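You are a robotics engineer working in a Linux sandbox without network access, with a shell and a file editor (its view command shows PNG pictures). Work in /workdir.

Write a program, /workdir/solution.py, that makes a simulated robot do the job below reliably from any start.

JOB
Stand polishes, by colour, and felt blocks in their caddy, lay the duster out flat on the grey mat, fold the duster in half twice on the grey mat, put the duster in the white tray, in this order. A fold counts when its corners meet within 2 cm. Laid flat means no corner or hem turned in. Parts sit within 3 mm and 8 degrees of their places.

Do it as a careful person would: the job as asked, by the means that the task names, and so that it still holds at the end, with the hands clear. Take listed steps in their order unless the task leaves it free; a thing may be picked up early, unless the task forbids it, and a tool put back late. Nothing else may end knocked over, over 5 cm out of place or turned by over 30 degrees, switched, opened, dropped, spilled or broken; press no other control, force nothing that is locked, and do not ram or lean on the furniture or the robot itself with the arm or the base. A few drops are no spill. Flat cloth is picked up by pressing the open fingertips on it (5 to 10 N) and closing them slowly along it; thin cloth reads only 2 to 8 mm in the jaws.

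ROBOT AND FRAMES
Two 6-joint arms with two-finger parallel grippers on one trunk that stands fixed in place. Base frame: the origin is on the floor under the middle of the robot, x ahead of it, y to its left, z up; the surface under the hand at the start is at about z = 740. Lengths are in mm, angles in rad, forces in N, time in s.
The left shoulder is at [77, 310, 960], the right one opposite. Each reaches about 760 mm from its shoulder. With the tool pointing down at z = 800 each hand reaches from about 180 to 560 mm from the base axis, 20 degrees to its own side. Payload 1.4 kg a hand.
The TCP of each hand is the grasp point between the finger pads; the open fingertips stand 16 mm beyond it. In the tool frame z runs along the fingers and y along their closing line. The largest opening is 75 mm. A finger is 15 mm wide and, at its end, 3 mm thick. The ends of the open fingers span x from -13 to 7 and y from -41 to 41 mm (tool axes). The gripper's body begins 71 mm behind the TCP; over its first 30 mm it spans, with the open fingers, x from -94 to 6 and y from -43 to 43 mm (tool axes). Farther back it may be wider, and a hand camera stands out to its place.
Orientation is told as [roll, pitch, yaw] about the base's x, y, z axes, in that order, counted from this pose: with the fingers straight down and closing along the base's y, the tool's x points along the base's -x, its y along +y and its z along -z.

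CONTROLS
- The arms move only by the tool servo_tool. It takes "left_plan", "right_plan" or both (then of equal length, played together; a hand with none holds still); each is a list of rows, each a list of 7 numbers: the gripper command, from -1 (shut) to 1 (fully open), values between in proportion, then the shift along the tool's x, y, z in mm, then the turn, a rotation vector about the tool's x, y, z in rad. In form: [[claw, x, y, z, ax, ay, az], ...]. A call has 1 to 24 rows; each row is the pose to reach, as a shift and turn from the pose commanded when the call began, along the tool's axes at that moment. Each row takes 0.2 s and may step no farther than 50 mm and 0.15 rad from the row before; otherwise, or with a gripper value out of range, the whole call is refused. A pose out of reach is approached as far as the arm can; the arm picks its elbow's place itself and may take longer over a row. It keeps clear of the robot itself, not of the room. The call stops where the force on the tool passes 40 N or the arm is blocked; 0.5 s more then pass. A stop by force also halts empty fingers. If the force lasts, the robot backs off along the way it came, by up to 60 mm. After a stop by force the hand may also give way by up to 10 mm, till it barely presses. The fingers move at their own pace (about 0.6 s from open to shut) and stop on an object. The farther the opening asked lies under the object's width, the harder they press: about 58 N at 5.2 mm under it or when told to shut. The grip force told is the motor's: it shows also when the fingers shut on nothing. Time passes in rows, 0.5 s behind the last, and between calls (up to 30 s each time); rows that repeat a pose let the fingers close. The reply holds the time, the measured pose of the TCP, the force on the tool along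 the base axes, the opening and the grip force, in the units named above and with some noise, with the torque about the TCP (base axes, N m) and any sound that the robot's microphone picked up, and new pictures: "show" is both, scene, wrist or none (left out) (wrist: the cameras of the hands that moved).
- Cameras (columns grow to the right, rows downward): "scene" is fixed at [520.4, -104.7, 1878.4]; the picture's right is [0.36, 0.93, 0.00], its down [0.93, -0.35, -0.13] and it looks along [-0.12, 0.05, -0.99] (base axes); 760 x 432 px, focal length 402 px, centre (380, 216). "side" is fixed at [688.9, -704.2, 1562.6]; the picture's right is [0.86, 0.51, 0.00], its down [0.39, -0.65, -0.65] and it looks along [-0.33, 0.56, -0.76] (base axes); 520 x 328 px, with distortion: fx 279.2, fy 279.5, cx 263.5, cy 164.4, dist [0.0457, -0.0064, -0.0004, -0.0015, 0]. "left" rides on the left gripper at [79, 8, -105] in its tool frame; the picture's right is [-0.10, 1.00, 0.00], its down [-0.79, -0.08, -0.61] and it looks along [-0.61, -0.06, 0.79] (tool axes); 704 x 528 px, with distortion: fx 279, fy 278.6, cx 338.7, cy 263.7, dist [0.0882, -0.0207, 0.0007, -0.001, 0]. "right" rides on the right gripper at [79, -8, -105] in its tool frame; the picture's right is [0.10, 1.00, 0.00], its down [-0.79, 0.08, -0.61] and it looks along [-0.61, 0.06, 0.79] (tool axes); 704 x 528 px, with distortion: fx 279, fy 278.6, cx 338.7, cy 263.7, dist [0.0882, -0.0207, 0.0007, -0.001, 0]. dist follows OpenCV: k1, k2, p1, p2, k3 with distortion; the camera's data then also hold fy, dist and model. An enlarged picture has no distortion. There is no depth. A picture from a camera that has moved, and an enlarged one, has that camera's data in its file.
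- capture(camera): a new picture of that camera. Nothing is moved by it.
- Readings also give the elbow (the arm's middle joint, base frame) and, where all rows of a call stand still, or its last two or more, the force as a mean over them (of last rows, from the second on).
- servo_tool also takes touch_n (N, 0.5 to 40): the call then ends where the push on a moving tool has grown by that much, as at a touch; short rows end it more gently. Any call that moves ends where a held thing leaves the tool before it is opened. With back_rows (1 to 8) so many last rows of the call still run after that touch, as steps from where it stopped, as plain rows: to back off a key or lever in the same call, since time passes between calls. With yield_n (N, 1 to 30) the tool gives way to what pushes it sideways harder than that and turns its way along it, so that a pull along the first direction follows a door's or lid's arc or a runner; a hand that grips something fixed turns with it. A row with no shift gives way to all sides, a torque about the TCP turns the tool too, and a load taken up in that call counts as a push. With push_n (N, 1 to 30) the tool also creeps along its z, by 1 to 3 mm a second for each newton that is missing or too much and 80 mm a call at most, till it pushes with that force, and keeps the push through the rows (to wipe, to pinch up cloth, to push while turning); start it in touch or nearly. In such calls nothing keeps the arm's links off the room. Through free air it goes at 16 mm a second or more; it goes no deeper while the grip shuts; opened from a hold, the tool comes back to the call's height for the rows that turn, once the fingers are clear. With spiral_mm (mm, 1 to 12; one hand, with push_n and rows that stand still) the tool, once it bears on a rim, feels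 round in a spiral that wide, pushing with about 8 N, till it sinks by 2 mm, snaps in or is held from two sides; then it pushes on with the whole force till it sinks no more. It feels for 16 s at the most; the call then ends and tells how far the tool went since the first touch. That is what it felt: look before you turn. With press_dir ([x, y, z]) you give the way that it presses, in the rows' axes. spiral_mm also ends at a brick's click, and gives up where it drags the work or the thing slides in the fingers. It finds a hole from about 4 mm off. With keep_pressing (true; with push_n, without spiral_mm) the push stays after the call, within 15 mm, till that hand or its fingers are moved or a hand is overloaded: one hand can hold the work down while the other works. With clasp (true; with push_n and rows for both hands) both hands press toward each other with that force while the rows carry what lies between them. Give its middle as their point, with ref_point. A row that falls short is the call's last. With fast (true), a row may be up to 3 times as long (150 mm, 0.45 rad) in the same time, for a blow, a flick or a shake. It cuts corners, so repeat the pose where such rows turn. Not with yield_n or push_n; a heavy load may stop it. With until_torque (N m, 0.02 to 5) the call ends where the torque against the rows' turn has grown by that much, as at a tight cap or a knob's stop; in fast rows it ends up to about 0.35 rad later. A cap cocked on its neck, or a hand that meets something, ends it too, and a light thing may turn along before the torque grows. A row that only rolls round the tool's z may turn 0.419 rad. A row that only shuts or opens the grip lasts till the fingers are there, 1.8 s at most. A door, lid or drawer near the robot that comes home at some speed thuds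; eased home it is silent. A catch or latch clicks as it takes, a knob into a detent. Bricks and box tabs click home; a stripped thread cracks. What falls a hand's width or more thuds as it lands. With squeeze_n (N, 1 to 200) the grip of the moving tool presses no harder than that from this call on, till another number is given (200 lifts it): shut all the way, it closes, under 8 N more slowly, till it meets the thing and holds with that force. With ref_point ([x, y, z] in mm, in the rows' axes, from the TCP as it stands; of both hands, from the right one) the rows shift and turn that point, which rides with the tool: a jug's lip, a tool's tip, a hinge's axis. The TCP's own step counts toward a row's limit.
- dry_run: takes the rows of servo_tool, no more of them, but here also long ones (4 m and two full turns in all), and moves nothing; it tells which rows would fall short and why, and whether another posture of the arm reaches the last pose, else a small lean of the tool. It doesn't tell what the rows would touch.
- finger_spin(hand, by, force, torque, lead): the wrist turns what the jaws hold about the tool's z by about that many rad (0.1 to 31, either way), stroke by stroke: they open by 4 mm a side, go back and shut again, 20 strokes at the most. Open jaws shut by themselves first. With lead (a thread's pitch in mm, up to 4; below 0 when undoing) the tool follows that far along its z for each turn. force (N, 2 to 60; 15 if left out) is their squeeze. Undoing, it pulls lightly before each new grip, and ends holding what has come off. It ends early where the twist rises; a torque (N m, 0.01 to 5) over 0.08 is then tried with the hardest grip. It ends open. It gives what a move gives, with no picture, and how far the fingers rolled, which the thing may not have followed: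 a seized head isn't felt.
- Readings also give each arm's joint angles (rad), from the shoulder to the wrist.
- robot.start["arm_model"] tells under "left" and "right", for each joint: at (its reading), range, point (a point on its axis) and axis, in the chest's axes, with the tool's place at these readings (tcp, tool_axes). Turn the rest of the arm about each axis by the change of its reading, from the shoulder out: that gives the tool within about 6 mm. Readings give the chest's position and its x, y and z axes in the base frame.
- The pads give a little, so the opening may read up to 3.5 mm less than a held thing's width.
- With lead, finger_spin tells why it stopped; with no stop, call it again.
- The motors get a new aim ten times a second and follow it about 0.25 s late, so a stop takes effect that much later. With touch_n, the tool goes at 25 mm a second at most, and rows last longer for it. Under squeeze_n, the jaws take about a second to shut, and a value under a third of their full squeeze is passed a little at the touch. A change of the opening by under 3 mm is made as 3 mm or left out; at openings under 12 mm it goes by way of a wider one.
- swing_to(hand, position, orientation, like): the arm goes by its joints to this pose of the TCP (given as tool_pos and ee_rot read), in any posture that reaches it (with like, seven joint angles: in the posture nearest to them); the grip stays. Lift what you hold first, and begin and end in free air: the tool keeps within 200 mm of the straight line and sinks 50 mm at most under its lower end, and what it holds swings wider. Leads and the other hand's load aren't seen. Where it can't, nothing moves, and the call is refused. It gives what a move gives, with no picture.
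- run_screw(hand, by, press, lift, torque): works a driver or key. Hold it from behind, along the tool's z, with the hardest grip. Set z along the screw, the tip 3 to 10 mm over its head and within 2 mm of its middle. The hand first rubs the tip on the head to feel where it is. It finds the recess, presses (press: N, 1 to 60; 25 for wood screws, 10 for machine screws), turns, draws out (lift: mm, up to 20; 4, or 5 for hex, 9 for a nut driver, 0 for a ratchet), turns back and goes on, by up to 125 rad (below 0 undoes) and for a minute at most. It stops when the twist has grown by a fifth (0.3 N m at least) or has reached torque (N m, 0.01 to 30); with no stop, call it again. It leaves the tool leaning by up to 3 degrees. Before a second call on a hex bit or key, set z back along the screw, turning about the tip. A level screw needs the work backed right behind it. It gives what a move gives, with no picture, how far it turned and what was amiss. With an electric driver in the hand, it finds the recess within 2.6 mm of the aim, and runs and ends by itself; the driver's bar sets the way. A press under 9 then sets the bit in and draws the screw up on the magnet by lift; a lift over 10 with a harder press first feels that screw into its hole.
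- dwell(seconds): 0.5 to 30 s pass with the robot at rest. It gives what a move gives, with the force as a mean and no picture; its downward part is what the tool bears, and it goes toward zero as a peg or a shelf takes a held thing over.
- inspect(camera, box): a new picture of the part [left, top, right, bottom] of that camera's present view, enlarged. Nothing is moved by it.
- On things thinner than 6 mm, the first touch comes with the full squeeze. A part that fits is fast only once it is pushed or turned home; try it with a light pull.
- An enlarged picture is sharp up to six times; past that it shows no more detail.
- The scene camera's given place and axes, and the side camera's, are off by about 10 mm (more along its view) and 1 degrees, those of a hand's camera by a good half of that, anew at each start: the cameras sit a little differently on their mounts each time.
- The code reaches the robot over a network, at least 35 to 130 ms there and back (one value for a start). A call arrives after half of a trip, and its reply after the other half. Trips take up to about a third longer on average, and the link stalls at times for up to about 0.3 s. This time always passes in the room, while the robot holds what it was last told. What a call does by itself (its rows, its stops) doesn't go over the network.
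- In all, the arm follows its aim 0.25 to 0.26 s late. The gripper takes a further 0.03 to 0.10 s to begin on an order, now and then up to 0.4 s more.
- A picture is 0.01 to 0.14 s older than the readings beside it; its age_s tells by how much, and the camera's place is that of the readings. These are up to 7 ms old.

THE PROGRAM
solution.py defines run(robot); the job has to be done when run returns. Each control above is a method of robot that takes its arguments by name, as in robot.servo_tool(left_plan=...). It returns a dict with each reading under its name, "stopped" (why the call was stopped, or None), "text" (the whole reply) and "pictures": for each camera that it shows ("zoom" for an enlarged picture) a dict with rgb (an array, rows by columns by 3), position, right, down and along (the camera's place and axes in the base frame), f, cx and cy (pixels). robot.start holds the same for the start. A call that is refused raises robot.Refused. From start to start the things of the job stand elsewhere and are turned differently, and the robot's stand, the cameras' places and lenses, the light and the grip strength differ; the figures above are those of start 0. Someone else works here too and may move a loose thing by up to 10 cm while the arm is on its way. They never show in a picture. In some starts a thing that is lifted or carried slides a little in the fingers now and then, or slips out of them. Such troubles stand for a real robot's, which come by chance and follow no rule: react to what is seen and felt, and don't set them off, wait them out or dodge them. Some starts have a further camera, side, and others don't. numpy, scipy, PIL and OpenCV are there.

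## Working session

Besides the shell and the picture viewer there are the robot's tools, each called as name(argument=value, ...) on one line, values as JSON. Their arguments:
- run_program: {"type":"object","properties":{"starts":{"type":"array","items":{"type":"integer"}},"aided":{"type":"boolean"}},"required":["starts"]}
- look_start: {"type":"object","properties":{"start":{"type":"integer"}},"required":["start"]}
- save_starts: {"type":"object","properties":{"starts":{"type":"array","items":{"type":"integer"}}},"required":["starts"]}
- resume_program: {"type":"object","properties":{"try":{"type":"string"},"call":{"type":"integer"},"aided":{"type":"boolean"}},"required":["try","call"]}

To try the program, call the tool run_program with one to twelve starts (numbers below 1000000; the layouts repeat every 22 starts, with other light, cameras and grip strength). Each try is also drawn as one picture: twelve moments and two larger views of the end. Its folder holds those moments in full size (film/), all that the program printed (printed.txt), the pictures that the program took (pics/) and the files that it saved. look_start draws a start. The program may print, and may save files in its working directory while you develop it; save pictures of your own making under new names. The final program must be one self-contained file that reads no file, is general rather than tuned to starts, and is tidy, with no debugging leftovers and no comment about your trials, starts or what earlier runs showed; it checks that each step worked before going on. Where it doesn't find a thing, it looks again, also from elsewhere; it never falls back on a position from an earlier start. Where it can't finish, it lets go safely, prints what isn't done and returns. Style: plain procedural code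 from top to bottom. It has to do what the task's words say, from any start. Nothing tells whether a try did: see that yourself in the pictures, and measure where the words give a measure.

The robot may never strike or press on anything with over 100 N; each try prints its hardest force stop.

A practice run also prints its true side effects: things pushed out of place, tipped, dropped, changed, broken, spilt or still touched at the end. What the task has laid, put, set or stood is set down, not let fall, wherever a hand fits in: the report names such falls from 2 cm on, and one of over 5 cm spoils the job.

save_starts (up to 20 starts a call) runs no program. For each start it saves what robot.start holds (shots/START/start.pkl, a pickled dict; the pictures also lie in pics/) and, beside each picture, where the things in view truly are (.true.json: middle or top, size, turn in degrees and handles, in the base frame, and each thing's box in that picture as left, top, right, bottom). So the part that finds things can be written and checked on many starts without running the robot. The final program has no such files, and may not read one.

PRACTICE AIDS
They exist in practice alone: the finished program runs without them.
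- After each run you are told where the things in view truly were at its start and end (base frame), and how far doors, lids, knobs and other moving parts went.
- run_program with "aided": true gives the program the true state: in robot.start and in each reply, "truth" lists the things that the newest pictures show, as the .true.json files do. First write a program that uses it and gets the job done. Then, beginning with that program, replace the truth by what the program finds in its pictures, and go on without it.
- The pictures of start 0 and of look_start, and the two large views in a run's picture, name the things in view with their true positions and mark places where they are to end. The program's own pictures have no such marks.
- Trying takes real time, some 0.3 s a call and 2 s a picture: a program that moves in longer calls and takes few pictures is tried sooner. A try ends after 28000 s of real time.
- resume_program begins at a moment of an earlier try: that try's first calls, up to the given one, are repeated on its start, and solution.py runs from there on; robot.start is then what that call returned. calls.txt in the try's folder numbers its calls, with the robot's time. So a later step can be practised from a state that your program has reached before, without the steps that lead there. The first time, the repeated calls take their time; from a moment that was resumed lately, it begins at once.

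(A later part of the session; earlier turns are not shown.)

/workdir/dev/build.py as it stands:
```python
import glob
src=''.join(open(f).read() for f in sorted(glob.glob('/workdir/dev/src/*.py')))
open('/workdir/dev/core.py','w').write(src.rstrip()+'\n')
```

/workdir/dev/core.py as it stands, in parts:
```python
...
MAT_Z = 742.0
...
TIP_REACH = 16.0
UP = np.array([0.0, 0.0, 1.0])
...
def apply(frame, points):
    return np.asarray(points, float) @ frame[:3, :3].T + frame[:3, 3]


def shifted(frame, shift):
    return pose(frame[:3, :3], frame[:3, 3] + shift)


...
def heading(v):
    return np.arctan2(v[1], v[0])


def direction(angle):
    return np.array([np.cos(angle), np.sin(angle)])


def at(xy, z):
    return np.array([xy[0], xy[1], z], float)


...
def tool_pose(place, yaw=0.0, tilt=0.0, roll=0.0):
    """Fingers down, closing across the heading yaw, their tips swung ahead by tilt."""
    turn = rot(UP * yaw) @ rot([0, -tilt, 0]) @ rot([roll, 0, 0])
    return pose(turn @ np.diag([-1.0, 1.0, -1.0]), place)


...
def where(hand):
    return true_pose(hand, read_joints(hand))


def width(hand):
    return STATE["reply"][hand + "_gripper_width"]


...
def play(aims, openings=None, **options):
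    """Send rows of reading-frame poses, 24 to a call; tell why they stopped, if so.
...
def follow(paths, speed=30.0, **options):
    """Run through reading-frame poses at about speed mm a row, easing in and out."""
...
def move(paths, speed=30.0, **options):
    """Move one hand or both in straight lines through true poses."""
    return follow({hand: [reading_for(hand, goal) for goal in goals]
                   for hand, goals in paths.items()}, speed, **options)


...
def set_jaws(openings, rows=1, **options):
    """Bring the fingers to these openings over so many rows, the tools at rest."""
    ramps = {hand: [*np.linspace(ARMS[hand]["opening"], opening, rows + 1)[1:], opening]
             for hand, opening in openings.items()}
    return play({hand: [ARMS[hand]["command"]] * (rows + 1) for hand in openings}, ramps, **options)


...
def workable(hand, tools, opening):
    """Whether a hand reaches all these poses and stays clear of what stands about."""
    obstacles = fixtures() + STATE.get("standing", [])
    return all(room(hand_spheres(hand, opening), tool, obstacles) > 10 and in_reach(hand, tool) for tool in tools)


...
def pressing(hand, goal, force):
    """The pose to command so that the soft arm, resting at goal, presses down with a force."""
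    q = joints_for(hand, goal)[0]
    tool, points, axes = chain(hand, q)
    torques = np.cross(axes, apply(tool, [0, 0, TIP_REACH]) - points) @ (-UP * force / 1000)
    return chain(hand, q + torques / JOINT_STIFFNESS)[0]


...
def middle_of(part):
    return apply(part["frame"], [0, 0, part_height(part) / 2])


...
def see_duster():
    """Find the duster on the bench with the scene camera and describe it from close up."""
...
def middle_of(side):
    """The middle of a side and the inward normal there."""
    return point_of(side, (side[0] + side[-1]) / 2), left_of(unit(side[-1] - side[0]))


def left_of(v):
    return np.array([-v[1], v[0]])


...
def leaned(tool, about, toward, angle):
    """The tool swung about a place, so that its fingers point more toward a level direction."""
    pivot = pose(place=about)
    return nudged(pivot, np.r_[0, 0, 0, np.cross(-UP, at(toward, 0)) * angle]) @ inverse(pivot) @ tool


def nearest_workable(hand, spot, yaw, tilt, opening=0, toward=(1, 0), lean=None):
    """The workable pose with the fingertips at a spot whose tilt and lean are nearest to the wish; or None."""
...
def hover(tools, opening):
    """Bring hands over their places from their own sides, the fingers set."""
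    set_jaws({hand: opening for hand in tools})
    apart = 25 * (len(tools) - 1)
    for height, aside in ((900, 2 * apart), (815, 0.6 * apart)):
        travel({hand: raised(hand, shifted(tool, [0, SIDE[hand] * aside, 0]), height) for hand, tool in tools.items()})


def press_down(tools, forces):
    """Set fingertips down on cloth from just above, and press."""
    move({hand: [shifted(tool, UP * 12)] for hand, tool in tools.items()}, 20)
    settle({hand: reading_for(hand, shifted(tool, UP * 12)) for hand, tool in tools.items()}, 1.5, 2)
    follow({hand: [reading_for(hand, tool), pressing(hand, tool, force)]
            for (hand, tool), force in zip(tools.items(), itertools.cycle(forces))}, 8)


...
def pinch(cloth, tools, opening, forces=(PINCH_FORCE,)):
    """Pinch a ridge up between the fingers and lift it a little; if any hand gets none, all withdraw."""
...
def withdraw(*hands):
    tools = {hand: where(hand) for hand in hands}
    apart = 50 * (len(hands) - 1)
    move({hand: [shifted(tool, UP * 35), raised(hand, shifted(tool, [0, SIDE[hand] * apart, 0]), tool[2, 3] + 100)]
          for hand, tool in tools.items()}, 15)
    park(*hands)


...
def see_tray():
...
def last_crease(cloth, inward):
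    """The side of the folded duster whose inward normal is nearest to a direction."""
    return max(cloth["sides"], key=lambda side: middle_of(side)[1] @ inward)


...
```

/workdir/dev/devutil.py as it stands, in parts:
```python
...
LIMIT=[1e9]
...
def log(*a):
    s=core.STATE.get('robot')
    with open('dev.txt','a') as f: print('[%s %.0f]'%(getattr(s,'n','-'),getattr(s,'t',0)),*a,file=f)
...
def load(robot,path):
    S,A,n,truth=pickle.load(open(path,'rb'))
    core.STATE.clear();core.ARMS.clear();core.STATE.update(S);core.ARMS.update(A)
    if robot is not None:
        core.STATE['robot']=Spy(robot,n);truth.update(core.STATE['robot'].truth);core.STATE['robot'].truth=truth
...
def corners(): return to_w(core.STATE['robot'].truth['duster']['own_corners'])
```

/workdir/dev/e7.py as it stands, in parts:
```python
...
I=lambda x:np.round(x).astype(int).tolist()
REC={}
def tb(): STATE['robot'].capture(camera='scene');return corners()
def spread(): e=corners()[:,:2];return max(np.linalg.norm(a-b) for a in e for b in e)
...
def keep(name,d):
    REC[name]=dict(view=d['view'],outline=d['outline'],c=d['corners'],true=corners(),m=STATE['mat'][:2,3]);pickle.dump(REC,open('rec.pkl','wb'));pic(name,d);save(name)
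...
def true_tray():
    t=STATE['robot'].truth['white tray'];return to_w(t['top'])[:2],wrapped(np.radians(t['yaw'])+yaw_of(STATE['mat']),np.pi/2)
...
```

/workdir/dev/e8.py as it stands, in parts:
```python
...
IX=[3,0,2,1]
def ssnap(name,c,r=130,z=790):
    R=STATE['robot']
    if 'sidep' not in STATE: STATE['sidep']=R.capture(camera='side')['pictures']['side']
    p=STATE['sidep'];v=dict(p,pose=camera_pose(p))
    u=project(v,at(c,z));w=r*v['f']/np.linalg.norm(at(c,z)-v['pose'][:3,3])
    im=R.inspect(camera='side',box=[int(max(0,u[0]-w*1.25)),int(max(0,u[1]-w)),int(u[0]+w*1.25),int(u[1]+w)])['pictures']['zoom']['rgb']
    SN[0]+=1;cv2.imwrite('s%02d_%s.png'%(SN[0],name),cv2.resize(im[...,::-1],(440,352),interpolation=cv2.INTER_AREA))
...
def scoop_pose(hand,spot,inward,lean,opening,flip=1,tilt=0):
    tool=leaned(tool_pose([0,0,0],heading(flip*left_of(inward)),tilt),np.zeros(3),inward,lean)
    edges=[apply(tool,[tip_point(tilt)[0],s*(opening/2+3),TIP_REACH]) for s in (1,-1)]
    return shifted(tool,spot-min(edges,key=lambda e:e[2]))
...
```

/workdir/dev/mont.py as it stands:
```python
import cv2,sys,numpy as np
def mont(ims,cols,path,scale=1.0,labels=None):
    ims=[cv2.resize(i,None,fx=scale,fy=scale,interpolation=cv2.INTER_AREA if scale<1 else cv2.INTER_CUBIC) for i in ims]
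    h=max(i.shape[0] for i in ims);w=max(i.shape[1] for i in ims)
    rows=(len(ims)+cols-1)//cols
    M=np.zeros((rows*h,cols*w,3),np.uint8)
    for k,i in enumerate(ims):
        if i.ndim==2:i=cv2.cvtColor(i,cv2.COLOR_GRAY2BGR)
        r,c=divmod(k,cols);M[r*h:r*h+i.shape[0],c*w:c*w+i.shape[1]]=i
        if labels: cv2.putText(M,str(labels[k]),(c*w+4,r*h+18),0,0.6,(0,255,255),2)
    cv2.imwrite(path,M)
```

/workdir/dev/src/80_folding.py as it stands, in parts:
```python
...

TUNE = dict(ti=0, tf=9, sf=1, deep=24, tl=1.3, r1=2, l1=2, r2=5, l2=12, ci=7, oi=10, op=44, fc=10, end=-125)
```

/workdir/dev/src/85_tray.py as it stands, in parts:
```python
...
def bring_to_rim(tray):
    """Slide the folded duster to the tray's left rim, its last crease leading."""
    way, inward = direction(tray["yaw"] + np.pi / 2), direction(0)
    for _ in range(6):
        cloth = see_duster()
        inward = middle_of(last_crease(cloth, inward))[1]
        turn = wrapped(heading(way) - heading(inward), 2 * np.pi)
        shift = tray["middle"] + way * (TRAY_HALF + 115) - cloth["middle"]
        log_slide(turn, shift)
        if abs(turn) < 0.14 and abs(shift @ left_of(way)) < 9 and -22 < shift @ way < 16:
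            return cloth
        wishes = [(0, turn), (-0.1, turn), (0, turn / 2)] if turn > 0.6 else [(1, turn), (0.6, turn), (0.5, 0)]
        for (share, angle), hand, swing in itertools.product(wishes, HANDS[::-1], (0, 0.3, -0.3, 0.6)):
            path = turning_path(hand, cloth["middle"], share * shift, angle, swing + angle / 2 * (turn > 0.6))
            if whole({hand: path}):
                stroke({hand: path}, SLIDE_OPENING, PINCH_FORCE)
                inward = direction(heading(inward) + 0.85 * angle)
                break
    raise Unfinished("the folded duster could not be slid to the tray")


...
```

```bash
cd /workdir/dev; cat src/70_duster_vision.py src/77_laying_out.py; cat old/src_c9/85*; cat lg.sh sh1.sh; cat /workdir/solution.py
```

```text
# ---------------------------------------------------------------- seeing the duster

CLOTH_Z = 743.0
DUSTER_SIZE = 300.0
SQUARE = np.array([[-1, -1], [1, -1], [1, 1], [-1, 1]]) * DUSTER_SIZE / 2


def yellowness(logs):
    """High on the duster; low on bench, mat, tray and robot."""
    return np.minimum(logs[..., 1] - logs[..., 2], 4 * (logs[..., 0] - logs[..., 1]) + 1.2)


def cloth_outline(view, low, high, step=1.0, z=CLOTH_Z):
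    """The outline of the largest yellow patch in a rectangle, or None."""
    points = plan_grid(low, high, z, step)
    plan, seen = from_above(view, yellowness(log_colours(view)), points)
    clear = plan[seen & (plan > 0.7)]
    if len(clear) * step ** 2 < 4000:
        return None
    mask = (seen & (plan > max(0.55, 0.5 * np.median(clear)))).astype(np.uint8)
    mask = cv2.morphologyEx(mask, cv2.MORPH_OPEN, np.ones((3, 3), np.uint8))
    contour = max(cv2.findContours(mask, cv2.RETR_EXTERNAL, cv2.CHAIN_APPROX_NONE)[0], key=cv2.contourArea)[:, 0]
    outline = points[contour[:, 1], contour[:, 0], :2]
    return outline if area_of(outline) > 0 else outline[::-1]


def area_of(outline):
    x, y = np.asarray(outline).T
    return (x @ np.roll(y, -1) - y @ np.roll(x, -1)) / 2


def corner_indices(outline):
    """Where along an outline the corners of the largest quadrilateral inside it lie."""
    hull = np.sort(cv2.convexHull(outline.astype(np.float32), returnPoints=False).ravel())
    points = outline[hull]
    best = (0, None)
    for i, j in itertools.combinations(range(len(hull)), 2):
        chord, offsets = points[j] - points[i], points - points[i]
        heights = chord[0] * offsets[:, 1] - chord[1] * offsets[:, 0]
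        if np.ptp(heights) > best[0]:
            best = (np.ptp(heights), [i, j, heights.argmin(), heights.argmax()])
    return np.sort(hull[best[1]])


def describe_cloth(outline):
    """Corners and sides of an outline, counter-clockwise from the near right corner."""
    marks = corner_indices(outline)
    marks = np.roll(marks, -outline[marks].sum(1).argmin())
    sides = [np.roll(outline, -a, axis=0)[:(b - a) % len(outline) + 1] for a, b in zip(marks, np.roll(marks, -1))]
    return {"outline": outline, "corners": outline[marks], "sides": sides, "area": area_of(outline),
            "middle": outline[marks].mean(0)}


def see_duster():
    """Find the duster on the bench with the scene camera and describe it from close up."""
    middle = STATE["mat"][:2, 3]
    for _ in range(2):
        outline = cloth_outline(scene_view(), middle + [-270, -760], middle + [380, 400], 3.0)
        if outline is not None:
            low, high = outline.min(0) - 20, outline.max(0) + 20
            view = scene_view(low, high)
            outline = cloth_outline(view, low, high)
        if outline is not None:
            return dict(describe_cloth(outline), view=view)
        park(*HANDS)
    raise Unfinished("the duster is not to be seen")


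def has_moved(cloth):
    """Whether the duster now shows where it did not lie before."""
    points = plan_grid(cloth["outline"].min(0) - 120, cloth["outline"].max(0) + 120, CLOTH_Z, 4.0)
    view = scene_view()
    plan, seen = from_above(view, yellowness(log_colours(view)), points)
    polygon = cloth["outline"][::3].astype(np.float32)
    return sum(-120 < cv2.pointPolygonTest(polygon, point.tolist(), True) < -7 for point in points[seen & (plan > 0.8)][:, :2]) > 60


def point_of(side, mark):
    """The point of a side that lies level with a mark, along the side."""
    return side[np.argsort(np.abs((side - mark) @ unit(side[-1] - side[0])))[:7]].mean(0)


def middle_of(side):
    """The middle of a side and the inward normal there."""
    return point_of(side, (side[0] + side[-1]) / 2), left_of(unit(side[-1] - side[0]))


def left_of(v):
    return np.array([-v[1], v[0]])


def bulges(side):
    """How far the points of a side stand out from the straight line between its corners."""
    return (side[0] - side) @ left_of(unit(side[-1] - side[0]))


def turn_of(corners):
    """The turn of the square that best fits four corners."""
    return np.angle((corners - corners.mean(0)) @ [1, 1j] @ (SQUARE @ [1, -1j]))


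def bluntness(cloth):
    """How far each corner falls short of the point where its two edges would meet."""
    shortfalls = []
    for k in range(4):
        lines = []
        for side in (cloth["sides"][k], cloth["sides"][k - 1][::-1]):
            reach = np.linalg.norm(side - side[0], axis=1)
            piece = side[(reach > 35) & (reach < 90)]
            if len(piece) < 5:
                return [DUSTER_SIZE] * 4
            lines.append((piece.mean(0), np.linalg.svd(piece - piece.mean(0), full_matrices=False)[2][0]))
        (a, along_a), (b, along_b) = lines
        meeting = a + along_a * np.linalg.lstsq(np.c_[along_a, -along_b], b - a, rcond=None)[0][0]
        shortfalls.append(np.linalg.norm(cloth["outline"] - meeting, axis=1).min())
    return shortfalls


def lies_flat(cloth, slack=1):
    """Whether the outline is that of the whole duster, with no corner or hem turned in."""
    corners = cloth["corners"]
    lengths = np.linalg.norm(corners - np.roll(corners, 1, axis=0), axis=1)
    diagonals = np.linalg.norm(corners[:2] - corners[2:], axis=1)
    return (lengths.min() > DUSTER_SIZE - 7 * slack and diagonals.min() > DUSTER_SIZE * 2 ** 0.5 - 10 * slack
            and cloth["area"] > (0.985 - 0.02 * slack) * DUSTER_SIZE ** 2 and max(bluntness(cloth)) < 8
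            and max(np.abs(bulges(side)).max() for side in cloth["sides"]) < 12 + 2 * slack)


# ---------------------------------------------------------------- laying the duster out

SWINGS = (0, 0.3, -0.3, 0.6, -0.6, 0.9, 1.2)
DRAG_OPENING = 34.0


def on_mat(points, margin):
    return np.abs(apply(inverse(STATE["mat"]), np.c_[points, np.zeros(len(points))])[:, :2]).max() < MAT_HALF - margin


def spot_near(outline, corner, yaw, margin):
    """The place nearest to a corner where both open fingertips stand on the cloth and on the bench."""
    soles = [along * direction(yaw) + aside * DRAG_OPENING / 2 * direction(yaw + np.pi / 2)
             for along in (0, 10) for aside in (-1, 1)]
    polygon = np.maximum(outline[::3], [STATE["mat"][0, 3] - MAT_HALF - 18, -np.inf]).astype(np.float32)
    offsets = plan_grid((-120, -120), (120, 120), 0, 3)[..., :2].reshape(-1, 2)
    spots = (corner + offset for offset in offsets[np.argsort(np.linalg.norm(offsets, axis=1))])
    return next((spot for spot in spots
                 if all(cv2.pointPolygonTest(polygon, (spot + sole).tolist(), True) > margin for sole in soles)), corner)


def dragging_path(hand, start, end, yaws):
    """Workable poses along a straight line, all with one tilt; or None."""
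    for tilt in TILTS:
        path = [tip_pose(at(start + (end - start) * part, CLOTH_Z), yaws[0] + (yaws[1] - yaws[0]) * part, tilt)
                for part in np.linspace(0, 1, 5)]
        if workable(hand, path[::-1], DRAG_OPENING):
            return path
    return None


def drag(cloth, paths):
    """Pinch the duster, draw it along just clear of the bench and set it down."""
    if pinch(cloth, {hand: path[0] for hand, path in paths.items()}, DRAG_OPENING):
        move({hand: [*(shifted(tool, UP * 20) for tool in path), shifted(path[-1], UP * 4)]
              for hand, path in paths.items()}, 18)
        let_go(*paths, opening=DRAG_OPENING)


def lift_corners_onto_mat(cloth, margin):
    """Carry the two corners that face the mat over its edge, which would turn them under."""
    edge = STATE["mat"][1, 3] - MAT_HALF
    yaws = {hand: [-SIDE[hand] * turn for turn in (1.3, 0.8, 0.4)] for hand in HANDS}
    for beyond in (150, 110, 75, 50):
        paths = {}
        for hand, corner in zip(HANDS, cloth["corners"][[3, 2]]):
            starts = ((spot_near(cloth["outline"], corner, yaw, margin), yaw) for yaw in yaws[hand])
            tries = (dragging_path(hand, start, np.maximum(start, [0, edge + beyond]), (yaw, yaw)) for start, yaw in starts)
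            paths[hand] = next((path for path in tries if path), None)
        if whole(paths):
            return drag(cloth, paths)
    drag_by_edge(cloth)


def drag_by_edge(cloth):
    """Pinch the middle of the edge that leads the way to the mat's middle and draw the duster there."""
    middle = STATE["mat"][:2, 3]
    way = 1 if middle[1] > cloth["middle"][1] else -1
    edge, inward = middle_of(cloth["sides"][1 + way])
    start = edge + 22 * inward
    end = np.array([np.clip(start[0], middle[0] - 50, middle[0]), middle[1] + way * (DUSTER_SIZE / 2 - 22)])
    for share, swing, hand in itertools.product((1, 0.75, 0.5, 0.3), (0, 0.25, 0.5), HANDS):
        yaws = [-SIDE[hand] * (np.pi / 2 - swing) + wrapped(turn, np.pi) for turn in (heading(inward) + np.pi / 2, 0)]
        path = dragging_path(hand, start, start + (end - start) * share, yaws)
        if path:
            return drag(cloth, {hand: path})
    raise Unfinished("the duster lies out of reach")


def pull_corners(cloth):
    """Stroke a left and a right corner out to where they belong when the duster lies flat on the mat."""
    corners, middle = cloth["corners"], STATE["mat"][:2, 3] + [np.clip(440 - STATE["mat"][0, 3], -10, 10), 0]
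    turn = np.clip(turn_of(corners), -0.04, 0.04)
    goals = middle + np.clip(corners.mean(0) - middle, -5, 5) + 1.02 * SQUARE @ rot(UP * turn)[:2, :2].T
    outward = ((goals - corners) * SQUARE).sum(1) / np.linalg.norm(SQUARE[0])
    need = outward + 0.5 * np.linalg.norm(goals - corners, axis=1)
    paths = {}
    for hand, choices in (("right", (0, 1)), ("left", (3, 2))):
        for k, swing in itertools.product(sorted(choices, key=lambda k: -need[k]), SWINGS):
            inset = 24 * unit(unit(corners[k - 1] - corners[k]) + unit(corners[k - 3] - corners[k]))
            spots = np.linspace(corners[k] + inset, goals[k] - 24 * unit(SQUARE[k]), 3)
            if need[k] > -3 and hand not in paths and whole({hand: (path := sliding_path(hand, spots, swing))}):
                paths[hand] = path
    if paths:
        stroke(paths)


def free_corner(cloth):
    """Lift the duster near its worst corner till that hangs open, and lay it down trailing."""
    corners = cloth["corners"]
    k = np.argmin([np.linalg.norm(corners - corner, axis=1).sum() - blunt for corner, blunt in zip(corners, bluntness(cloth))])
    proper = corners[k - 1] + corners[k - 3] - corners[k - 2]
    inward = unit(corners[k - 2] - proper)
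    depth = np.clip(2 * np.linalg.norm(cloth["outline"] - proper, axis=1).min() + 35, 80, 150)
    marks = [(0.6, 0.6), (0.7, 1.15), (1.1, 0.8), (1.5, 0.35), (1.7, 0.15)]
    for hand in sorted(HANDS, key=lambda hand: -SIDE[hand] * proper[1]):
        for swing in SWINGS:
            spot = proper + inward * depth
            yaw = bearing_to(hand, spot) - SIDE[hand] * swing
            path = [nearest_workable(hand, at(spot, CLOTH_Z), yaw, 0.5, DRAG_OPENING)]
            path += [nearest_workable(hand, at(proper + inward * depth * far, MAT_Z + depth * high), yaw, 0.5, 0, inward, 0)
                     for far, high in marks]
            if whole({hand: path}):
                if pinch(cloth, {hand: path[0]}, DRAG_OPENING):
                    move({hand: path[1:]}, 14)
                    let_go(hand)
                return


def lay_out():
    """Bring the duster to lie flat and square on the mat; gives its description."""
    steps = []
    while len(steps) < 20:
        cloth = see_duster()
        log_cloth(cloth, steps)
        middle, stuck = STATE["mat"][:2, 3], steps[-3:] == ["pull"] * 3
        if lies_flat(cloth, 2 if stuck else 1) and on_mat(cloth["outline"], 4) and abs(turn_of(cloth["corners"])) < 0.12:
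            return cloth
        if cloth["corners"][2:, 1].min() < middle[1] - MAT_HALF + 12 and steps.count("lift") < 3:
            lift_corners_onto_mat(cloth, 9 + 5 * steps.count("lift"))
            steps.append("lift")
        elif abs(cloth["middle"][1] - middle[1]) > 90 and steps.count("drag") < 3:
            drag_by_edge(cloth)
            steps.append("drag")
        elif steps[-4:] == ["pull"] * 4 and not lies_flat(cloth, 2):
            free_corner(cloth)
            steps.append("free")
        else:
            pull_corners(cloth)
            steps.append("pull")
    raise Unfinished("the duster will not lie flat")


# ---------------------------------------------------------------- into the tray

TRAY_HALF = 105.0
TRAY_RIM_Z = 765.0
CREASE_OPENING = 26.0


def find_tray(view):
    """The middle and turn of the white tray in a scene view; or None."""
    middle, step = STATE["mat"][:2, 3], 2.0
    points = plan_grid(middle + [-200, -640], middle + [360, -60], TRAY_RIM_Z - 4, step)
    plan, seen = from_above(view, log_colours(view), points)
    pale = plan.min(-1)
    for lift in (0.55, 0.4, 0.7):
        mask = (seen & (pale > np.median(pale[seen]) + lift)).astype(np.uint8)
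        for contour in cv2.findContours(mask, cv2.RETR_EXTERNAL, cv2.CHAIN_APPROX_NONE)[0]:
            place, size, turn = cv2.minAreaRect(points[contour[:, 0, 1], contour[:, 0, 0], :2].astype(np.float32))
            if np.abs(np.array(size) - 2 * TRAY_HALF).max() < 14:
                return {"middle": np.array(place), "yaw": wrapped(np.radians(turn), np.pi / 2)}
    return None


def see_tray():
    middle = STATE["mat"][:2, 3]
    for _ in range(3):
        tray = find_tray(scene_view(middle + [-200, -640], middle + [360, -60], TRAY_RIM_Z))
        if tray:
            return tray
    raise Unfinished("the tray is not to be seen")


def in_tray(points, tray, margin=0):
    return np.abs((points - tray["middle"]) @ rot(UP * tray["yaw"])[:2, :2]).max() < TRAY_HALF - margin


def as_near_as_may_be(hand, spot, yaw, tilt, toward, lean):
    """A workable pose at a spot, or else a little lower and nearer to the shoulder."""
    back = at(unit(ARMS[hand]["points"][0, :2] - spot[:2]), -1)
    for distance in range(0, 90, 8):
        tool = nearest_workable(hand, spot + back * distance, yaw, tilt, 0, toward, lean)
        if tool is not None:
            return tool
    raise Unfinished("the tray is out of reach")


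def carry_to_tray(cloth, tray):
    """Clamp the folded duster by its crease, let it hang, and draw it in over the tray's right rim."""
    edge, inward = middle_of(cloth["sides"][3])
    spot, yaw, tilt = at(edge + 5 * inward, CLOTH_Z + 3), heading(left_of(inward)), 0.68
    grip = nearest_workable("right", spot, yaw, tilt, CREASE_OPENING, inward, 0.2)
    if grip is None:
        raise Unfinished("the folded duster lies out of reach")
    if not pinch(cloth, {"right": grip}, CREASE_OPENING):
        return
    move({"right": [as_near_as_may_be("right", spot + at(inward * far, high), yaw, tilt, inward, 0)
                    for far, high in ((10, 45), (45, 110), (70, 185))]}, 12)
    log_hang()
    way = direction(tray["yaw"] + np.pi / 2)
    marks = [(-135, 180, 0), (-85, 140, 0.1), (-35, 88, 0.2), (20, 48, 0.2), (68, 26, 0.2), (70, 12, 0.2)]
    descent = [as_near_as_may_be("right", at(tray["middle"] + way * far, MAT_Z + high), tray["yaw"], tilt, -way, lean)
               for far, high, lean in marks]
    travel({"right": descent[0]}, 14)
    move({"right": descent[1:]}, 10)
    let_go("right", opening=18)
# usage: lg.sh run-prefix grep-regex [max lines each]
cd /workdir; for d in $(ls -d runs/$1* | sort -V); do echo "== ${d#runs/}  warn:$(grep -c 'reach\|blocked' $d/dev.txt)"; grep -v "\] call \|saved" $d/dev.txt | grep -E "$2" | head -${3:-12} | sed 's/^\[[0-9]* //; s/, /,/g' | cut -c1-170; done
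# usage: sh1.sh n cols [w h]: log and pictures of the newest n runs
cd /workdir; ds=$(ls runs | sort -V | tail -$1); date +%H:%M
for d in $ds; do echo == $d; grep -vE "saved|${5:-zzz}" runs/$d/dev.txt | cut -d']' -f2- | cut -c1-170; tail -3 runs/$d/printed.txt | cut -c1-200; done; cd dev; rm -f ../out/a.png; python3 - $2 ${3:-360} ${4:-270} "${6:-.}" $ds <<'P'
import sys,glob,re
from mont import *
W,H=int(sys.argv[2]),int(sys.argv[3])
fs=[f for r in sys.argv[5:] for f in sorted(glob.glob('/workdir/runs/'+r+'/s[0-9]*.png')) if re.search(sys.argv[4],f.split('/')[-1])]
def fit(i): s=min(W/i.shape[1],H/i.shape[0]);return cv2.resize(i,None,fx=s,fy=s,interpolation=cv2.INTER_AREA)
if fs: mont([fit(cv2.imread(f)) for f in fs],int(sys.argv[1]),'/workdir/out/a.png',1,[f.split('/')[-2].split('start')[1]+' '+f.split('/')[-1][4:-4] for f in fs])
P
import sys,os; sys.path.insert(0,'/workdir/dev')
from e8 import *
@guarded
def run(robot):
    load(robot,'/workdir/runs/077_start9/staged.pkl');LIMIT[0]=700;REC['pics']=1
    step4(42)
```

```bash
cd /workdir/dev; cat > e9.py <<'E'
from e8 import *
def rel(A,name=''):
    e=tb()[IX];t=true_tray();log(name,I((e-e.mean(0))[:,:2]@A),'z',I(e[:,2]-742),'max %.0f'%spread(),'W',width('right'),'tray',I((t[0]-REC['t0'])@A))
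def tray_end():
    d=see_duster();e=corners();t2=true_tray();R=rot(UP*(t2[1]+np.pi/2))[:2,:2];o=(d['outline']-t2[0])@R
    log('TR max %.1f'%spread(),I((e-e.mean(0))[IX,:2]@R),'z',I(e[IX,2]-744),'box',I([o.min(0),o.max(0)]),'moved',I(t2[0]-REC['t0']));keep('tray',d)
def wide(op=58,ti=0,H=88,tf=9,pics=True,lean=.1,end=-22,tilt=.68):
    tray=see_tray();REC['t0']=true_tray()[0];cloth=see_duster();h='right'
    way=direction(tray['yaw']+np.pi/2);A=np.array([way,left_of(way)]).T;edge,inward=middle_of(last_crease(cloth,way));rel(A,'0')
    P=lambda far,z,l=lean,o=0:nearest_workable(h,at(tray['middle']+way*far,MAT_Z+z),tray['yaw'],tilt,o,way,l)
    g=edge+(op/2+ti)*inward;f0=(g-tray['middle'])@way
    G=nearest_workable(h,at(g,STACK_Z),tray['yaw'],tilt,op,way,0)
    if not pinch(cloth,{h:G},op,[tf]): return
    move({h:[P(f0,50),P(f0+5,H)]},9);rel(A,'up')
    if pics: ssnap('up',g,110,770)
    move({h:[P(75,H)]},9);rel(A,'over')
    if pics: ssnap('over',tray['middle']+way*90,110,770)
    move({h:[P(40,H-15),P(0,50),P(end+5,30),P(end,10,0)]},9);rel(A,'down')
    if pics: ssnap('down',tray['middle'],110,760)
    os_=np.linspace(0,op-4,12)[1:]
    follow({h:[pressing(h,P(end,7,0),4)]},8)
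    play({h:[pressing(h,P(end-o/2,7,0,o),4) for o in os_]},{h:list(os_)});rel(A,'open')
    withdraw(h);tray_end()
    if pics: ssnap('end',tray['middle'],110,760)
E
cat > ../solution.py <<'E'
import sys,os; sys.path.insert(0,'/workdir/dev')
from e9 import *
@guarded
def run(robot):
    load(robot,'/workdir/runs/077_start9/staged.pkl');LIMIT[0]=700
    wide()
E
python3 - <<'E'
import pickle
S,A,n,truth=pickle.load(open('/workdir/runs/077_start9/staged.pkl','rb'))
print(truth['duster']);print(truth['white tray'])
E
```

```text
{'name': 'duster', 'centre': [642.0, -24.0, 746.0], 'corners': [[713.0, 50.0, 741.0], [563.0, 46.0, 744.0], [584.0, -97.0, 760.0], [722.0, -90.0, 753.0]], 'top_z': 771.0, 'own_corners': [[713.0, 50.0, 741.0], [712.0, 48.0, 747.0], [698.0, 59.0, 741.0], [706.0, 53.0, 743.0]], 'lies_open': 0.28}
{'name': 'white tray', 'top': [657.0, -248.0, 744.0], 'size': [200.0, 200.0], 'yaw': -89.0}
```

resume_program(try="077_start9", call=264, aided=true)

```text
start 9: the program ran to its end; ended at 550 s after 33 calls; force stops 0; side effects: none; picture: runs/080_start9/film.png
truly, at the start (base frame, mm): polish caddy middle [543.0, 451.0, 757.0], turned -108.0 degrees; coarse polish middle [373.0, 373.0, 786.0], turned -140.0 degrees; medium polish middle [405.0, 307.0, 786.0], turned -84.0 degrees; fine polish middle [308.0, 565.0, 786.0], turned -32.0 degrees; felt block middle [340.0, 494.0, 772.0], turned 58.0 degrees; felt block middle [278.0, 361.0, 772.0], turned 131.0 degrees; duster middle [349.0, -351.0, 741.0], its own corners [[188.0, -199.0, 735.0], [197.0, -501.0, 741.0], [501.0, -496.0, 741.0], [491.0, -195.0, 742.0]], 100% lying open; grey mat top [425.0, 70.0, 742.0], turned -90.0 degrees; white tray top [657.0,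 -248.0, 744.0], turned -89.0 degrees
truly, at the end (base frame, mm): polish caddy middle [543.0, 451.0, 757.0], turned -108.0 degrees; coarse polish middle [373.0, 373.0, 786.0], turned -140.0 degrees; medium polish middle [405.0, 307.0, 786.0], turned -84.0 degrees; fine polish middle [308.0, 565.0, 786.0], turned -32.0 degrees; felt block middle [340.0, 494.0, 772.0], turned 58.0 degrees; felt block middle [278.0, 361.0, 772.0], turned 131.0 degrees; duster middle [655.0, -198.0, 755.0], its own corners [[727.0, -124.0, 774.0], [724.0, -170.0, 750.0], [708.0, -120.0, 781.0], [718.0, -123.0, 780.0]], 26% lying open; grey mat top [425.0, 70.0, 742.0], turned -90.0 degrees; white tray top [657.0, -248.0, 744.0], turned -89.0 degrees
```

```bash
cd /workdir/dev; sh sh1.sh 1 3 400 320
```

```text
09:43
== 080_start9
 0 [[1, 1], [-3, -6], [7, 9], [-5, -5]] z [1, -1, -1, 5] max 18 W 60.1 tray [0, 0]
 W [('r', 2.1, [-7, -3], 0.69)]
 up [[10, 0], [5, -7], [16, 6], [-31, 2]] z [0, -1, 0, 4] max 47 W 2.1 tray [0, 0]
 over [[13, 2], [12, -6], [17, 12], [-42, -9]] z [1, -1, 0, 4] max 62 W 2.1 tray [0, 0]
 down [[13, 2], [11, -7], [15, 12], [-39, -6]] z [34, 29, 35, 9] max 56 W 2.1 tray [0, 0]
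 open [[10, 1], [8, -8], [13, 11], [-31, -5]] z [44, 38, 45, 8] max 46 W 54.4 tray [0, 0]
 TR max 52.5 [[11, 1], [10, -8], [14, 11], [-36, -4]] z [36, 30, 37, 6] box [[-43, -84], [123, 75]] moved [0, 0]
```

View /workdir/out/a.png

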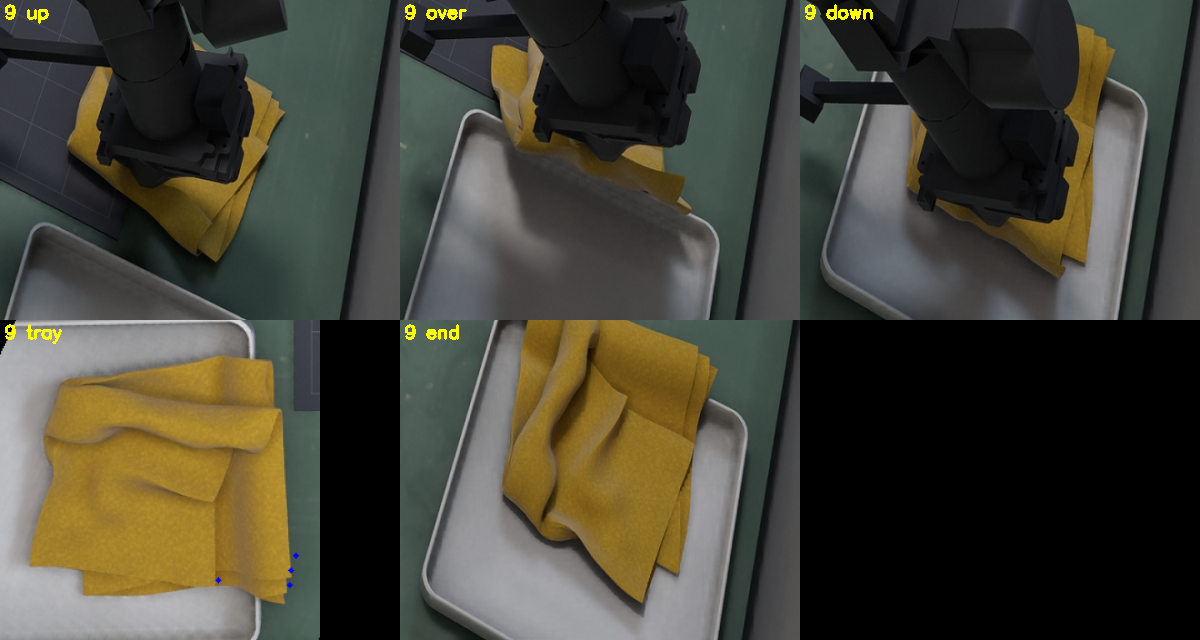

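```bash
cd /workdir/dev; sed -i 's/way \* (TRAY_HALF + 115)/way * (TRAY_HALF + TUNE["gap"])/' src/85_tray.py; sed -i 's/^TUNE = dict(/TUNE = dict(gap=200, /' src/80_folding.py; python3 build.py
cat >> e9.py <<'E'
def under(spot,head,lean,op,tilt=0):
    return scoop_pose('right',spot,direction(head),lean,op,-1,tilt)
def low_scoop(lean=1.1,skew=.5,op=40,deep=28,force=2,H=88,pics=True,endlean=.6,end=-58):
    tray=see_tray();REC['t0']=true_tray()[0];cloth=see_duster();h='right'
    way=direction(tray['yaw']+np.pi/2);A=np.array([way,left_of(way)]).T;edge,inward=middle_of(last_crease(cloth,way));rel(A,'0')
    head=heading(way)-skew;hd=direction(head);c0=tb().mean(0)
    S=lambda a,z=0,o=op,l=lean:under(at(edge+inward*deep/2+hd*(a-deep/2)/np.cos(skew),MAT_Z+z),head,l,o)
    log('ok',[workable(h,[S(a)],op) for a in (-15,deep)])
    hover({h:S(-15)},op);press_down({h:S(-15)},[force])
    follow({h:[pressing(h,S(deep),force)]},5);log('pushed',I((tb().mean(0)-c0)[:2]@A),'tip',I(where(h)[:3,3]-S(deep)[:3,3]))
    if pics: zs('in',h,120)
    os_=np.linspace(op,0,9)[1:];play({h:[S(deep,max(1,8-o/3),max(o,4)) for o in os_]+[S(deep,8,4)]*2},{h:[*os_,0,0]})
    if pics: zs('shut',h,120)
    f0=(edge-tray['middle'])@way+deep
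    def P(far,z,l=lean,o=4):
        for s in (skew,skew+.2,skew+.4,skew+.6):
            T=under(at(tray['middle']+way*far,MAT_Z+z),heading(way)-s,l,o)
            if workable(h,[T],o): return T
        log('unreach',far,z);return T
    move({h:[P(f0,40),P(f0-10,H)]},9);rel(A,'up')
    if pics: zs('up',h,200)
    move({h:[P(70,H)]},10);rel(A,'over')
    if pics: ssnap('over',tray['middle']+way*90,110,770)
    move({h:[P(25,H-15),P(-25,50,.9),P(end,28,.75),P(end,8,endlean)]},9);rel(A,'down')
    if pics: ssnap('down',tray['middle'],110,760)
    set_jaws({h:26},3);T=where(h);move({h:[shifted(T,at(-way*18,8)),shifted(T,at(-way*32,30))]},7)
    withdraw(h);tray_end()
    if pics: ssnap('end',tray['middle'],110,760)
E
cat > ../solution.py <<'E'
import sys,os; sys.path.insert(0,'/workdir/dev')
from e9 import *
@guarded
def run(robot):
    load(robot,'/workdir/runs/077_start9/staged.pkl');LIMIT[0]=800
    keep('staged',bring_to_rim(see_tray()));low_scoop()
E
python3 - <<'E'
from e9 import *
load(None,'/workdir/runs/077_start9/staged.pkl')
for tx,ty in ((657,-248),(688,-390),(587,-140),(688,-140),(587,-390)):
  for ty_ in (0,.4):
    way=direction(ty_+np.pi/2);c=np.array([tx,ty])
    print(tx,ty,ty_,[''.join('01'[int(workable('right',[under(at(c+way*f,742+z),heading(way)-s,l,o)],o))] for f,z,l,o in ((215,0,1.1,40),(260,0,1.1,40),(240,88,1.1,4),(70,88,1.1,4),(-25,50,.9,4),(-58,8,.6,4))) for s in (0,.3,.5,.7,.9,1.1)])
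E
```

```text
657 -248 0 ['000000', '000000', '111100', '111110', '111111', '111111']
657 -248 0.4 ['000000', '000000', '111000', '111000', '111100', '111110']
688 -390 0 ['000000', '000000', '000000', '111000', '111100', '111110']
688 -390 0.4 ['000000', '000000', '000000', '111000', '111000', '111100']
587 -140 0 ['000000', '111111', '111111', '111111', '111111', '111111']
587 -140 0.4 ['000000', '111000', '111100', '111110', '111111', '111111']
688 -140 0 ['000000', '000000', '000100', '001110', '101110', '101111']
688 -140 0.4 ['000000', '000000', '000000', '111000', '111100', '111110']
587 -390 0 ['000000', '111000', '111100', '111110', '111111', '111111']
587 -390 0.4 ['000000', '111000', '111000', '111000', '111100', '111110']
```

```bash
cd /workdir/dev; sed -i 's/gap=200/gap=115/' src/80_folding.py; python3 build.py
cat >> e9.py <<'E'
def inner_pose(spot,inward,o,lean,tilt=.68):
    tool=leaned(tool_pose([0,0,0],heading(inward)-np.pi/2,tilt),np.zeros(3),inward,lean)
    return shifted(tool,spot-apply(tool,[7,o/2,TIP_REACH]))
def gather(edge,inward,d=38,gap_=14,hh=4,force=7,pics=True,maxlean=.4):
    h='right';op=d+gap_;spot=at(edge+inward*d,MAT_Z+hh)
    G=lambda o:inner_pose(spot,inward,o,min(maxlean,np.arcsin(min(1,hh/max(o,1)))))
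    log('ok',workable(h,[G(op)],op),workable(h,[G(6)],6))
    hover({h:G(op)},op);press_down({h:G(op)},[force]);log('tip',I(where(h)[:3,3]-G(op)[:3,3]))
    if pics: zs('press',h,130)
    os_=np.linspace(op,0,int(op/4)+1)[1:];k=len(os_)*2//3
    play({h:[pressing(h,G(max(o,6)),force) for o in os_[:k]]},{h:list(os_[:k])})
    if pics: zs('half',h,130)
    play({h:[pressing(h,G(max(o,6)),force) for o in [*os_[k:],0]]},{h:[*os_[k:],0]});log('tip',I(where(h)[:3,3]-G(6)[:3,3]),width(h))
    if pics: zs('shut',h,130)
    return G(6)
def clamp_in(H=88,pics=True,end=-50,lean=.4,**k):
    tray=see_tray();REC['t0']=true_tray()[0];cloth=see_duster();h='right'
    way=direction(tray['yaw']+np.pi/2);A=np.array([way,left_of(way)]).T;edge,inward=middle_of(last_crease(cloth,way));rel(A,'0')
    G=gather(edge,inward,pics=pics,**k);rel(A,'shut');f0=(G[:2,3]-tray['middle'])@way
    P=lambda far,z,l=lean,o=6:inner_pose(at(tray['middle']+way*far,MAT_Z+z),way,o,l)
    move({h:[shifted(G,UP*15),P(f0+5,50),P(f0+10,H)]},9);rel(A,'up')
    if pics: zs('up',h,200)
    move({h:[P(70,H)]},10);rel(A,'over')
    if pics: ssnap('over',tray['middle']+way*90,110,770)
    move({h:[P(25,H-15),P(-25,50),P(end,28),P(end,10,.2)]},9);rel(A,'down')
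    if pics: ssnap('down',tray['middle'],110,760)
    os_=np.linspace(0,38,8)[1:];play({h:[P(end,10,.2,o) for o in os_]},{h:list(os_)})
    withdraw(h);tray_end()
    if pics: ssnap('end',tray['middle'],110,760)
E
cat > ../solution.py <<'E'
import sys,os; sys.path.insert(0,'/workdir/dev')
from e9 import *
@guarded
def run(robot):
    load(robot,'/workdir/runs/077_start9/staged.pkl');LIMIT[0]=800
    clamp_in()
E
```

```text
(no output)
```

resume_program(try="077_start9", call=264, aided=true)

```text
start 9: the program ran to its end; ended at 543 s after 35 calls; force stops 0; side effects: none; picture: runs/081_start9/film.png
truly, at the start (base frame, mm): polish caddy middle [543.0, 451.0, 757.0], turned -108.0 degrees; coarse polish middle [373.0, 373.0, 786.0], turned -140.0 degrees; medium polish middle [405.0, 307.0, 786.0], turned -84.0 degrees; fine polish middle [308.0, 565.0, 786.0], turned -32.0 degrees; felt block middle [340.0, 494.0, 772.0], turned 58.0 degrees; felt block middle [278.0, 361.0, 772.0], turned 131.0 degrees; duster middle [349.0, -351.0, 741.0], its own corners [[188.0, -199.0, 735.0], [197.0, -501.0, 741.0], [501.0, -496.0, 741.0], [491.0, -195.0, 742.0]], 100% lying open; grey mat top [425.0, 70.0, 742.0], turned -90.0 degrees; white tray top [657.0, -248.0, 744.0], turned -89.0 degrees
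truly, at the end (base frame, mm): polish caddy middle [543.0, 451.0, 757.0], turned -108.0 degrees; coarse polish middle [373.0, 373.0, 786.0], turned -140.0 degrees; medium polish middle [405.0, 307.0, 786.0], turned -84.0 degrees; fine polish middle [308.0, 565.0, 786.0], turned -32.0 degrees; felt block middle [340.0, 494.0, 772.0], turned 58.0 degrees; felt block middle [278.0, 361.0, 772.0], turned 131.0 degrees; duster middle [642.0, -24.0, 746.0], its own corners [[713.0, 50.0, 741.0], [712.0, 48.0, 747.0], [698.0, 59.0, 741.0], [706.0, 53.0, 743.0]], 28% lying open; grey mat top [425.0, 70.0, 742.0], turned -90.0 degrees; white tray top [658.0, -249.0, 744.0], turned -89.0 degrees
```

```bash
cd /workdir/dev; sh sh1.sh 1 4 340 270
```

```text
09:46
== 081_start9
 0 [[1, 1], [-3, -6], [7, 9], [-5, -5]] z [1, -1, -1, 5] max 18 W 60.1 tray [0, 0]
 ok True True
 tip [-6, -2, -4]
 call 200 servo_tool stopped: stopped in row 5 (right hand): the arm was blocked (hand on something outside); the commanded pose is now the measured one []
 tip [-4, -18, -2] 52.1
 shut [[1, 1], [-3, -6], [7, 9], [-5, -5]] z [1, -1, -1, 5] max 18 W 52.1 tray [0, 0]
 up [[1, 1], [-3, -6], [7, 9], [-5, -5]] z [1, -1, -1, 5] max 18 W 52.1 tray [0, 0]
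 over [[1, 1], [-3, -6], [7, 9], [-5, -5]] z [1, -1, -1, 5] max 18 W 52.1 tray [0, 0]
 down [[1, 1], [-3, -6], [7, 9], [-5, -5]] z [1, -1, -1, 5] max 18 W 52.1 tray [0, 0]
 TR max 17.8 [[1, 1], [-3, -6], [7, 9], [-5, -5]] z [-1, -3, -3, 3] box [[148, -71], [306, 87]] moved [1, -1]
```

View /workdir/out/a.png

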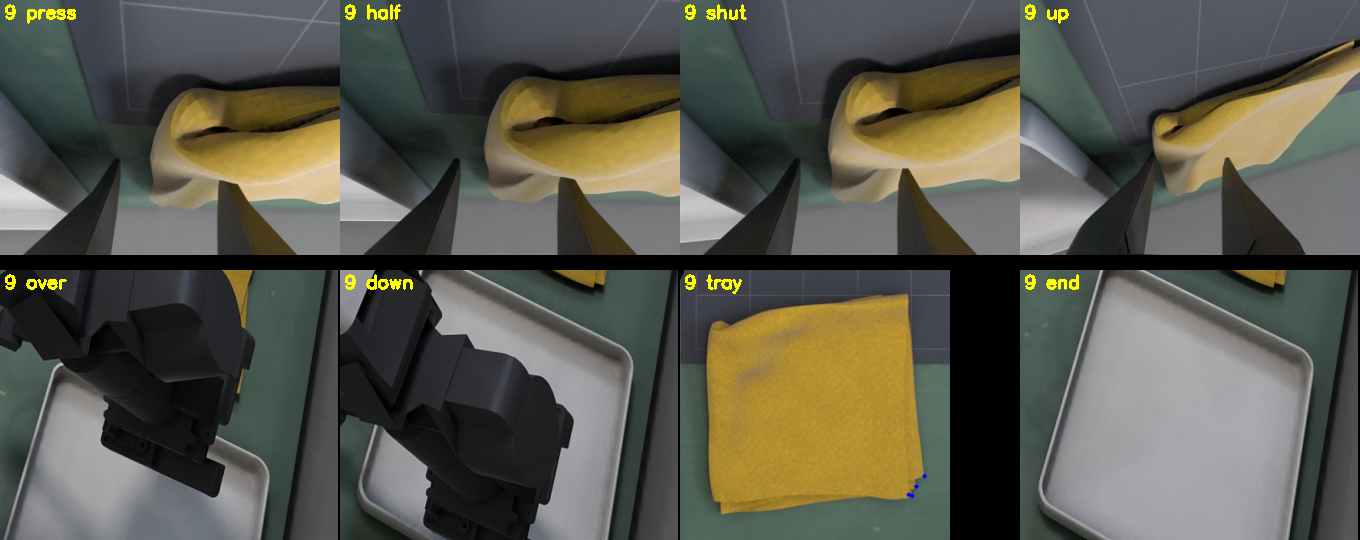

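```bash
cd /workdir/runs/081_start9; ls; sed -n '278,290p' calls.txt | cut -c1-420
```

```text
calls.txt
dev.txt
film
film.png
pics
printed.txt
rec.pkl
s01_press.png
s02_half.png
s03_shut.png
s04_up.png
s05_over.png
s06_down.png
s07_tray.png
s08_end.png
solution.py
tray.pkl
278 517.7 s servo_tool
279 517.8 s inspect
280 519.7 s servo_tool
281 519.8 s inspect
282 520.0 s capture
283 523.3 s servo_tool
284 523.4 s capture
285 523.5 s inspect
286 527.5 s servo_tool
287 527.6 s capture
288 527.8 s capture
289 527.9 s inspect
290 532.5 s servo_tool
```

```bash
cd /workdir/dev; cat > ../solution.py <<'E'
import sys,os; sys.path.insert(0,'/workdir/dev')
from e9 import *
import devutil
@guarded
def run(robot):
    load(robot,'/workdir/runs/077_start9/staged.pkl');LIMIT[0]=800
    R=STATE['robot'];orig=R.r.servo_tool
    class X:
        def __getattr__(s,n): return getattr(robot,n)
        def servo_tool(s,**k):
            r=orig(**k)
            if REC.get('v'): log([round(x[0],2) for x in k['right_plan']],r['right_gripper_width'],r['right_grip_force'],r['right_force'],r['text'][:r['text'].find('time_s')][:150])
            return r
    R.r=X()
    tray=see_tray();cloth=see_duster();way=direction(tray['yaw']+np.pi/2);edge,inward=middle_of(last_crease(cloth,way))
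    REC['v']=1;gather(edge,inward,pics=False)
E
```

```text
(no output)
```

resume_program(try="077_start9", call=264, aided=true)

```text
start 9: the program ran to its end; ended at 519 s after 12 calls; force stops 0; side effects: none; picture: runs/082_start9/film.png
truly, at the start (base frame, mm): polish caddy middle [543.0, 451.0, 757.0], turned -108.0 degrees; coarse polish middle [373.0, 373.0, 786.0], turned -140.0 degrees; medium polish middle [405.0, 307.0, 786.0], turned -84.0 degrees; fine polish middle [308.0, 565.0, 786.0], turned -32.0 degrees; felt block middle [340.0, 494.0, 772.0], turned 58.0 degrees; felt block middle [278.0, 361.0, 772.0], turned 131.0 degrees; duster middle [349.0, -351.0, 741.0], its own corners [[188.0, -199.0, 735.0], [197.0, -501.0, 741.0], [501.0, -496.0, 741.0], [491.0, -195.0, 742.0]], 100% lying open; grey mat top [425.0, 70.0, 742.0], turned -90.0 degrees; white tray top [657.0, -248.0, 744.0], turned -89.0 degrees
truly, at the end (base frame, mm): polish caddy middle [543.0, 451.0, 757.0], turned -108.0 degrees; coarse polish middle [373.0, 373.0, 786.0], turned -140.0 degrees; medium polish middle [405.0, 307.0, 786.0], turned -84.0 degrees; fine polish middle [308.0, 565.0, 786.0], turned -32.0 degrees; felt block middle [340.0, 494.0, 772.0], turned 58.0 degrees; felt block middle [278.0, 361.0, 772.0], turned 131.0 degrees; duster middle [642.0, -24.0, 746.0], its own corners [[713.0, 51.0, 741.0], [712.0, 48.0, 747.0], [698.0, 59.0, 741.0], [706.0, 53.0, 743.0]], 28% lying open; grey mat top [425.0, 70.0, 742.0], turned -90.0 degrees; white tray top [657.0, -248.0, 744.0], turned -89.0 degrees; tray middle [657.0, -248.0, 752.0], turned -89.0 degrees
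```

```bash
cd /workdir/runs; tail -6 082*/dev.txt | cut -c1-330
```

```text
[195 512] [0.39, 0.39, 0.39, 0.39, 0.39, 0.39, 0.39, 0.39, 0.39, 0.39, 0.39, 0.39] 52.1 0.0 [-1.5, -0.5, 6.1] 
[196 515] tip [-6, -1, -4]
[196 515] [0.39, 0.39, 0.39, 0.39, 0.39] 52.1 0.1 [-2.0, -0.4, 0.6] 
[197 517] call 197 servo_tool stopped: stopped in row 5 (right hand): the arm was blocked (hand on something outside); the commanded pose is now the measured one []
[197 517] [0.39, 0.39, 0.39, 0.39, 0.39, 0.39] 52.1 0.1 [1.3, -1.1, 11.3] 
[198 519] tip [-4, -17, -1] 52.1
```

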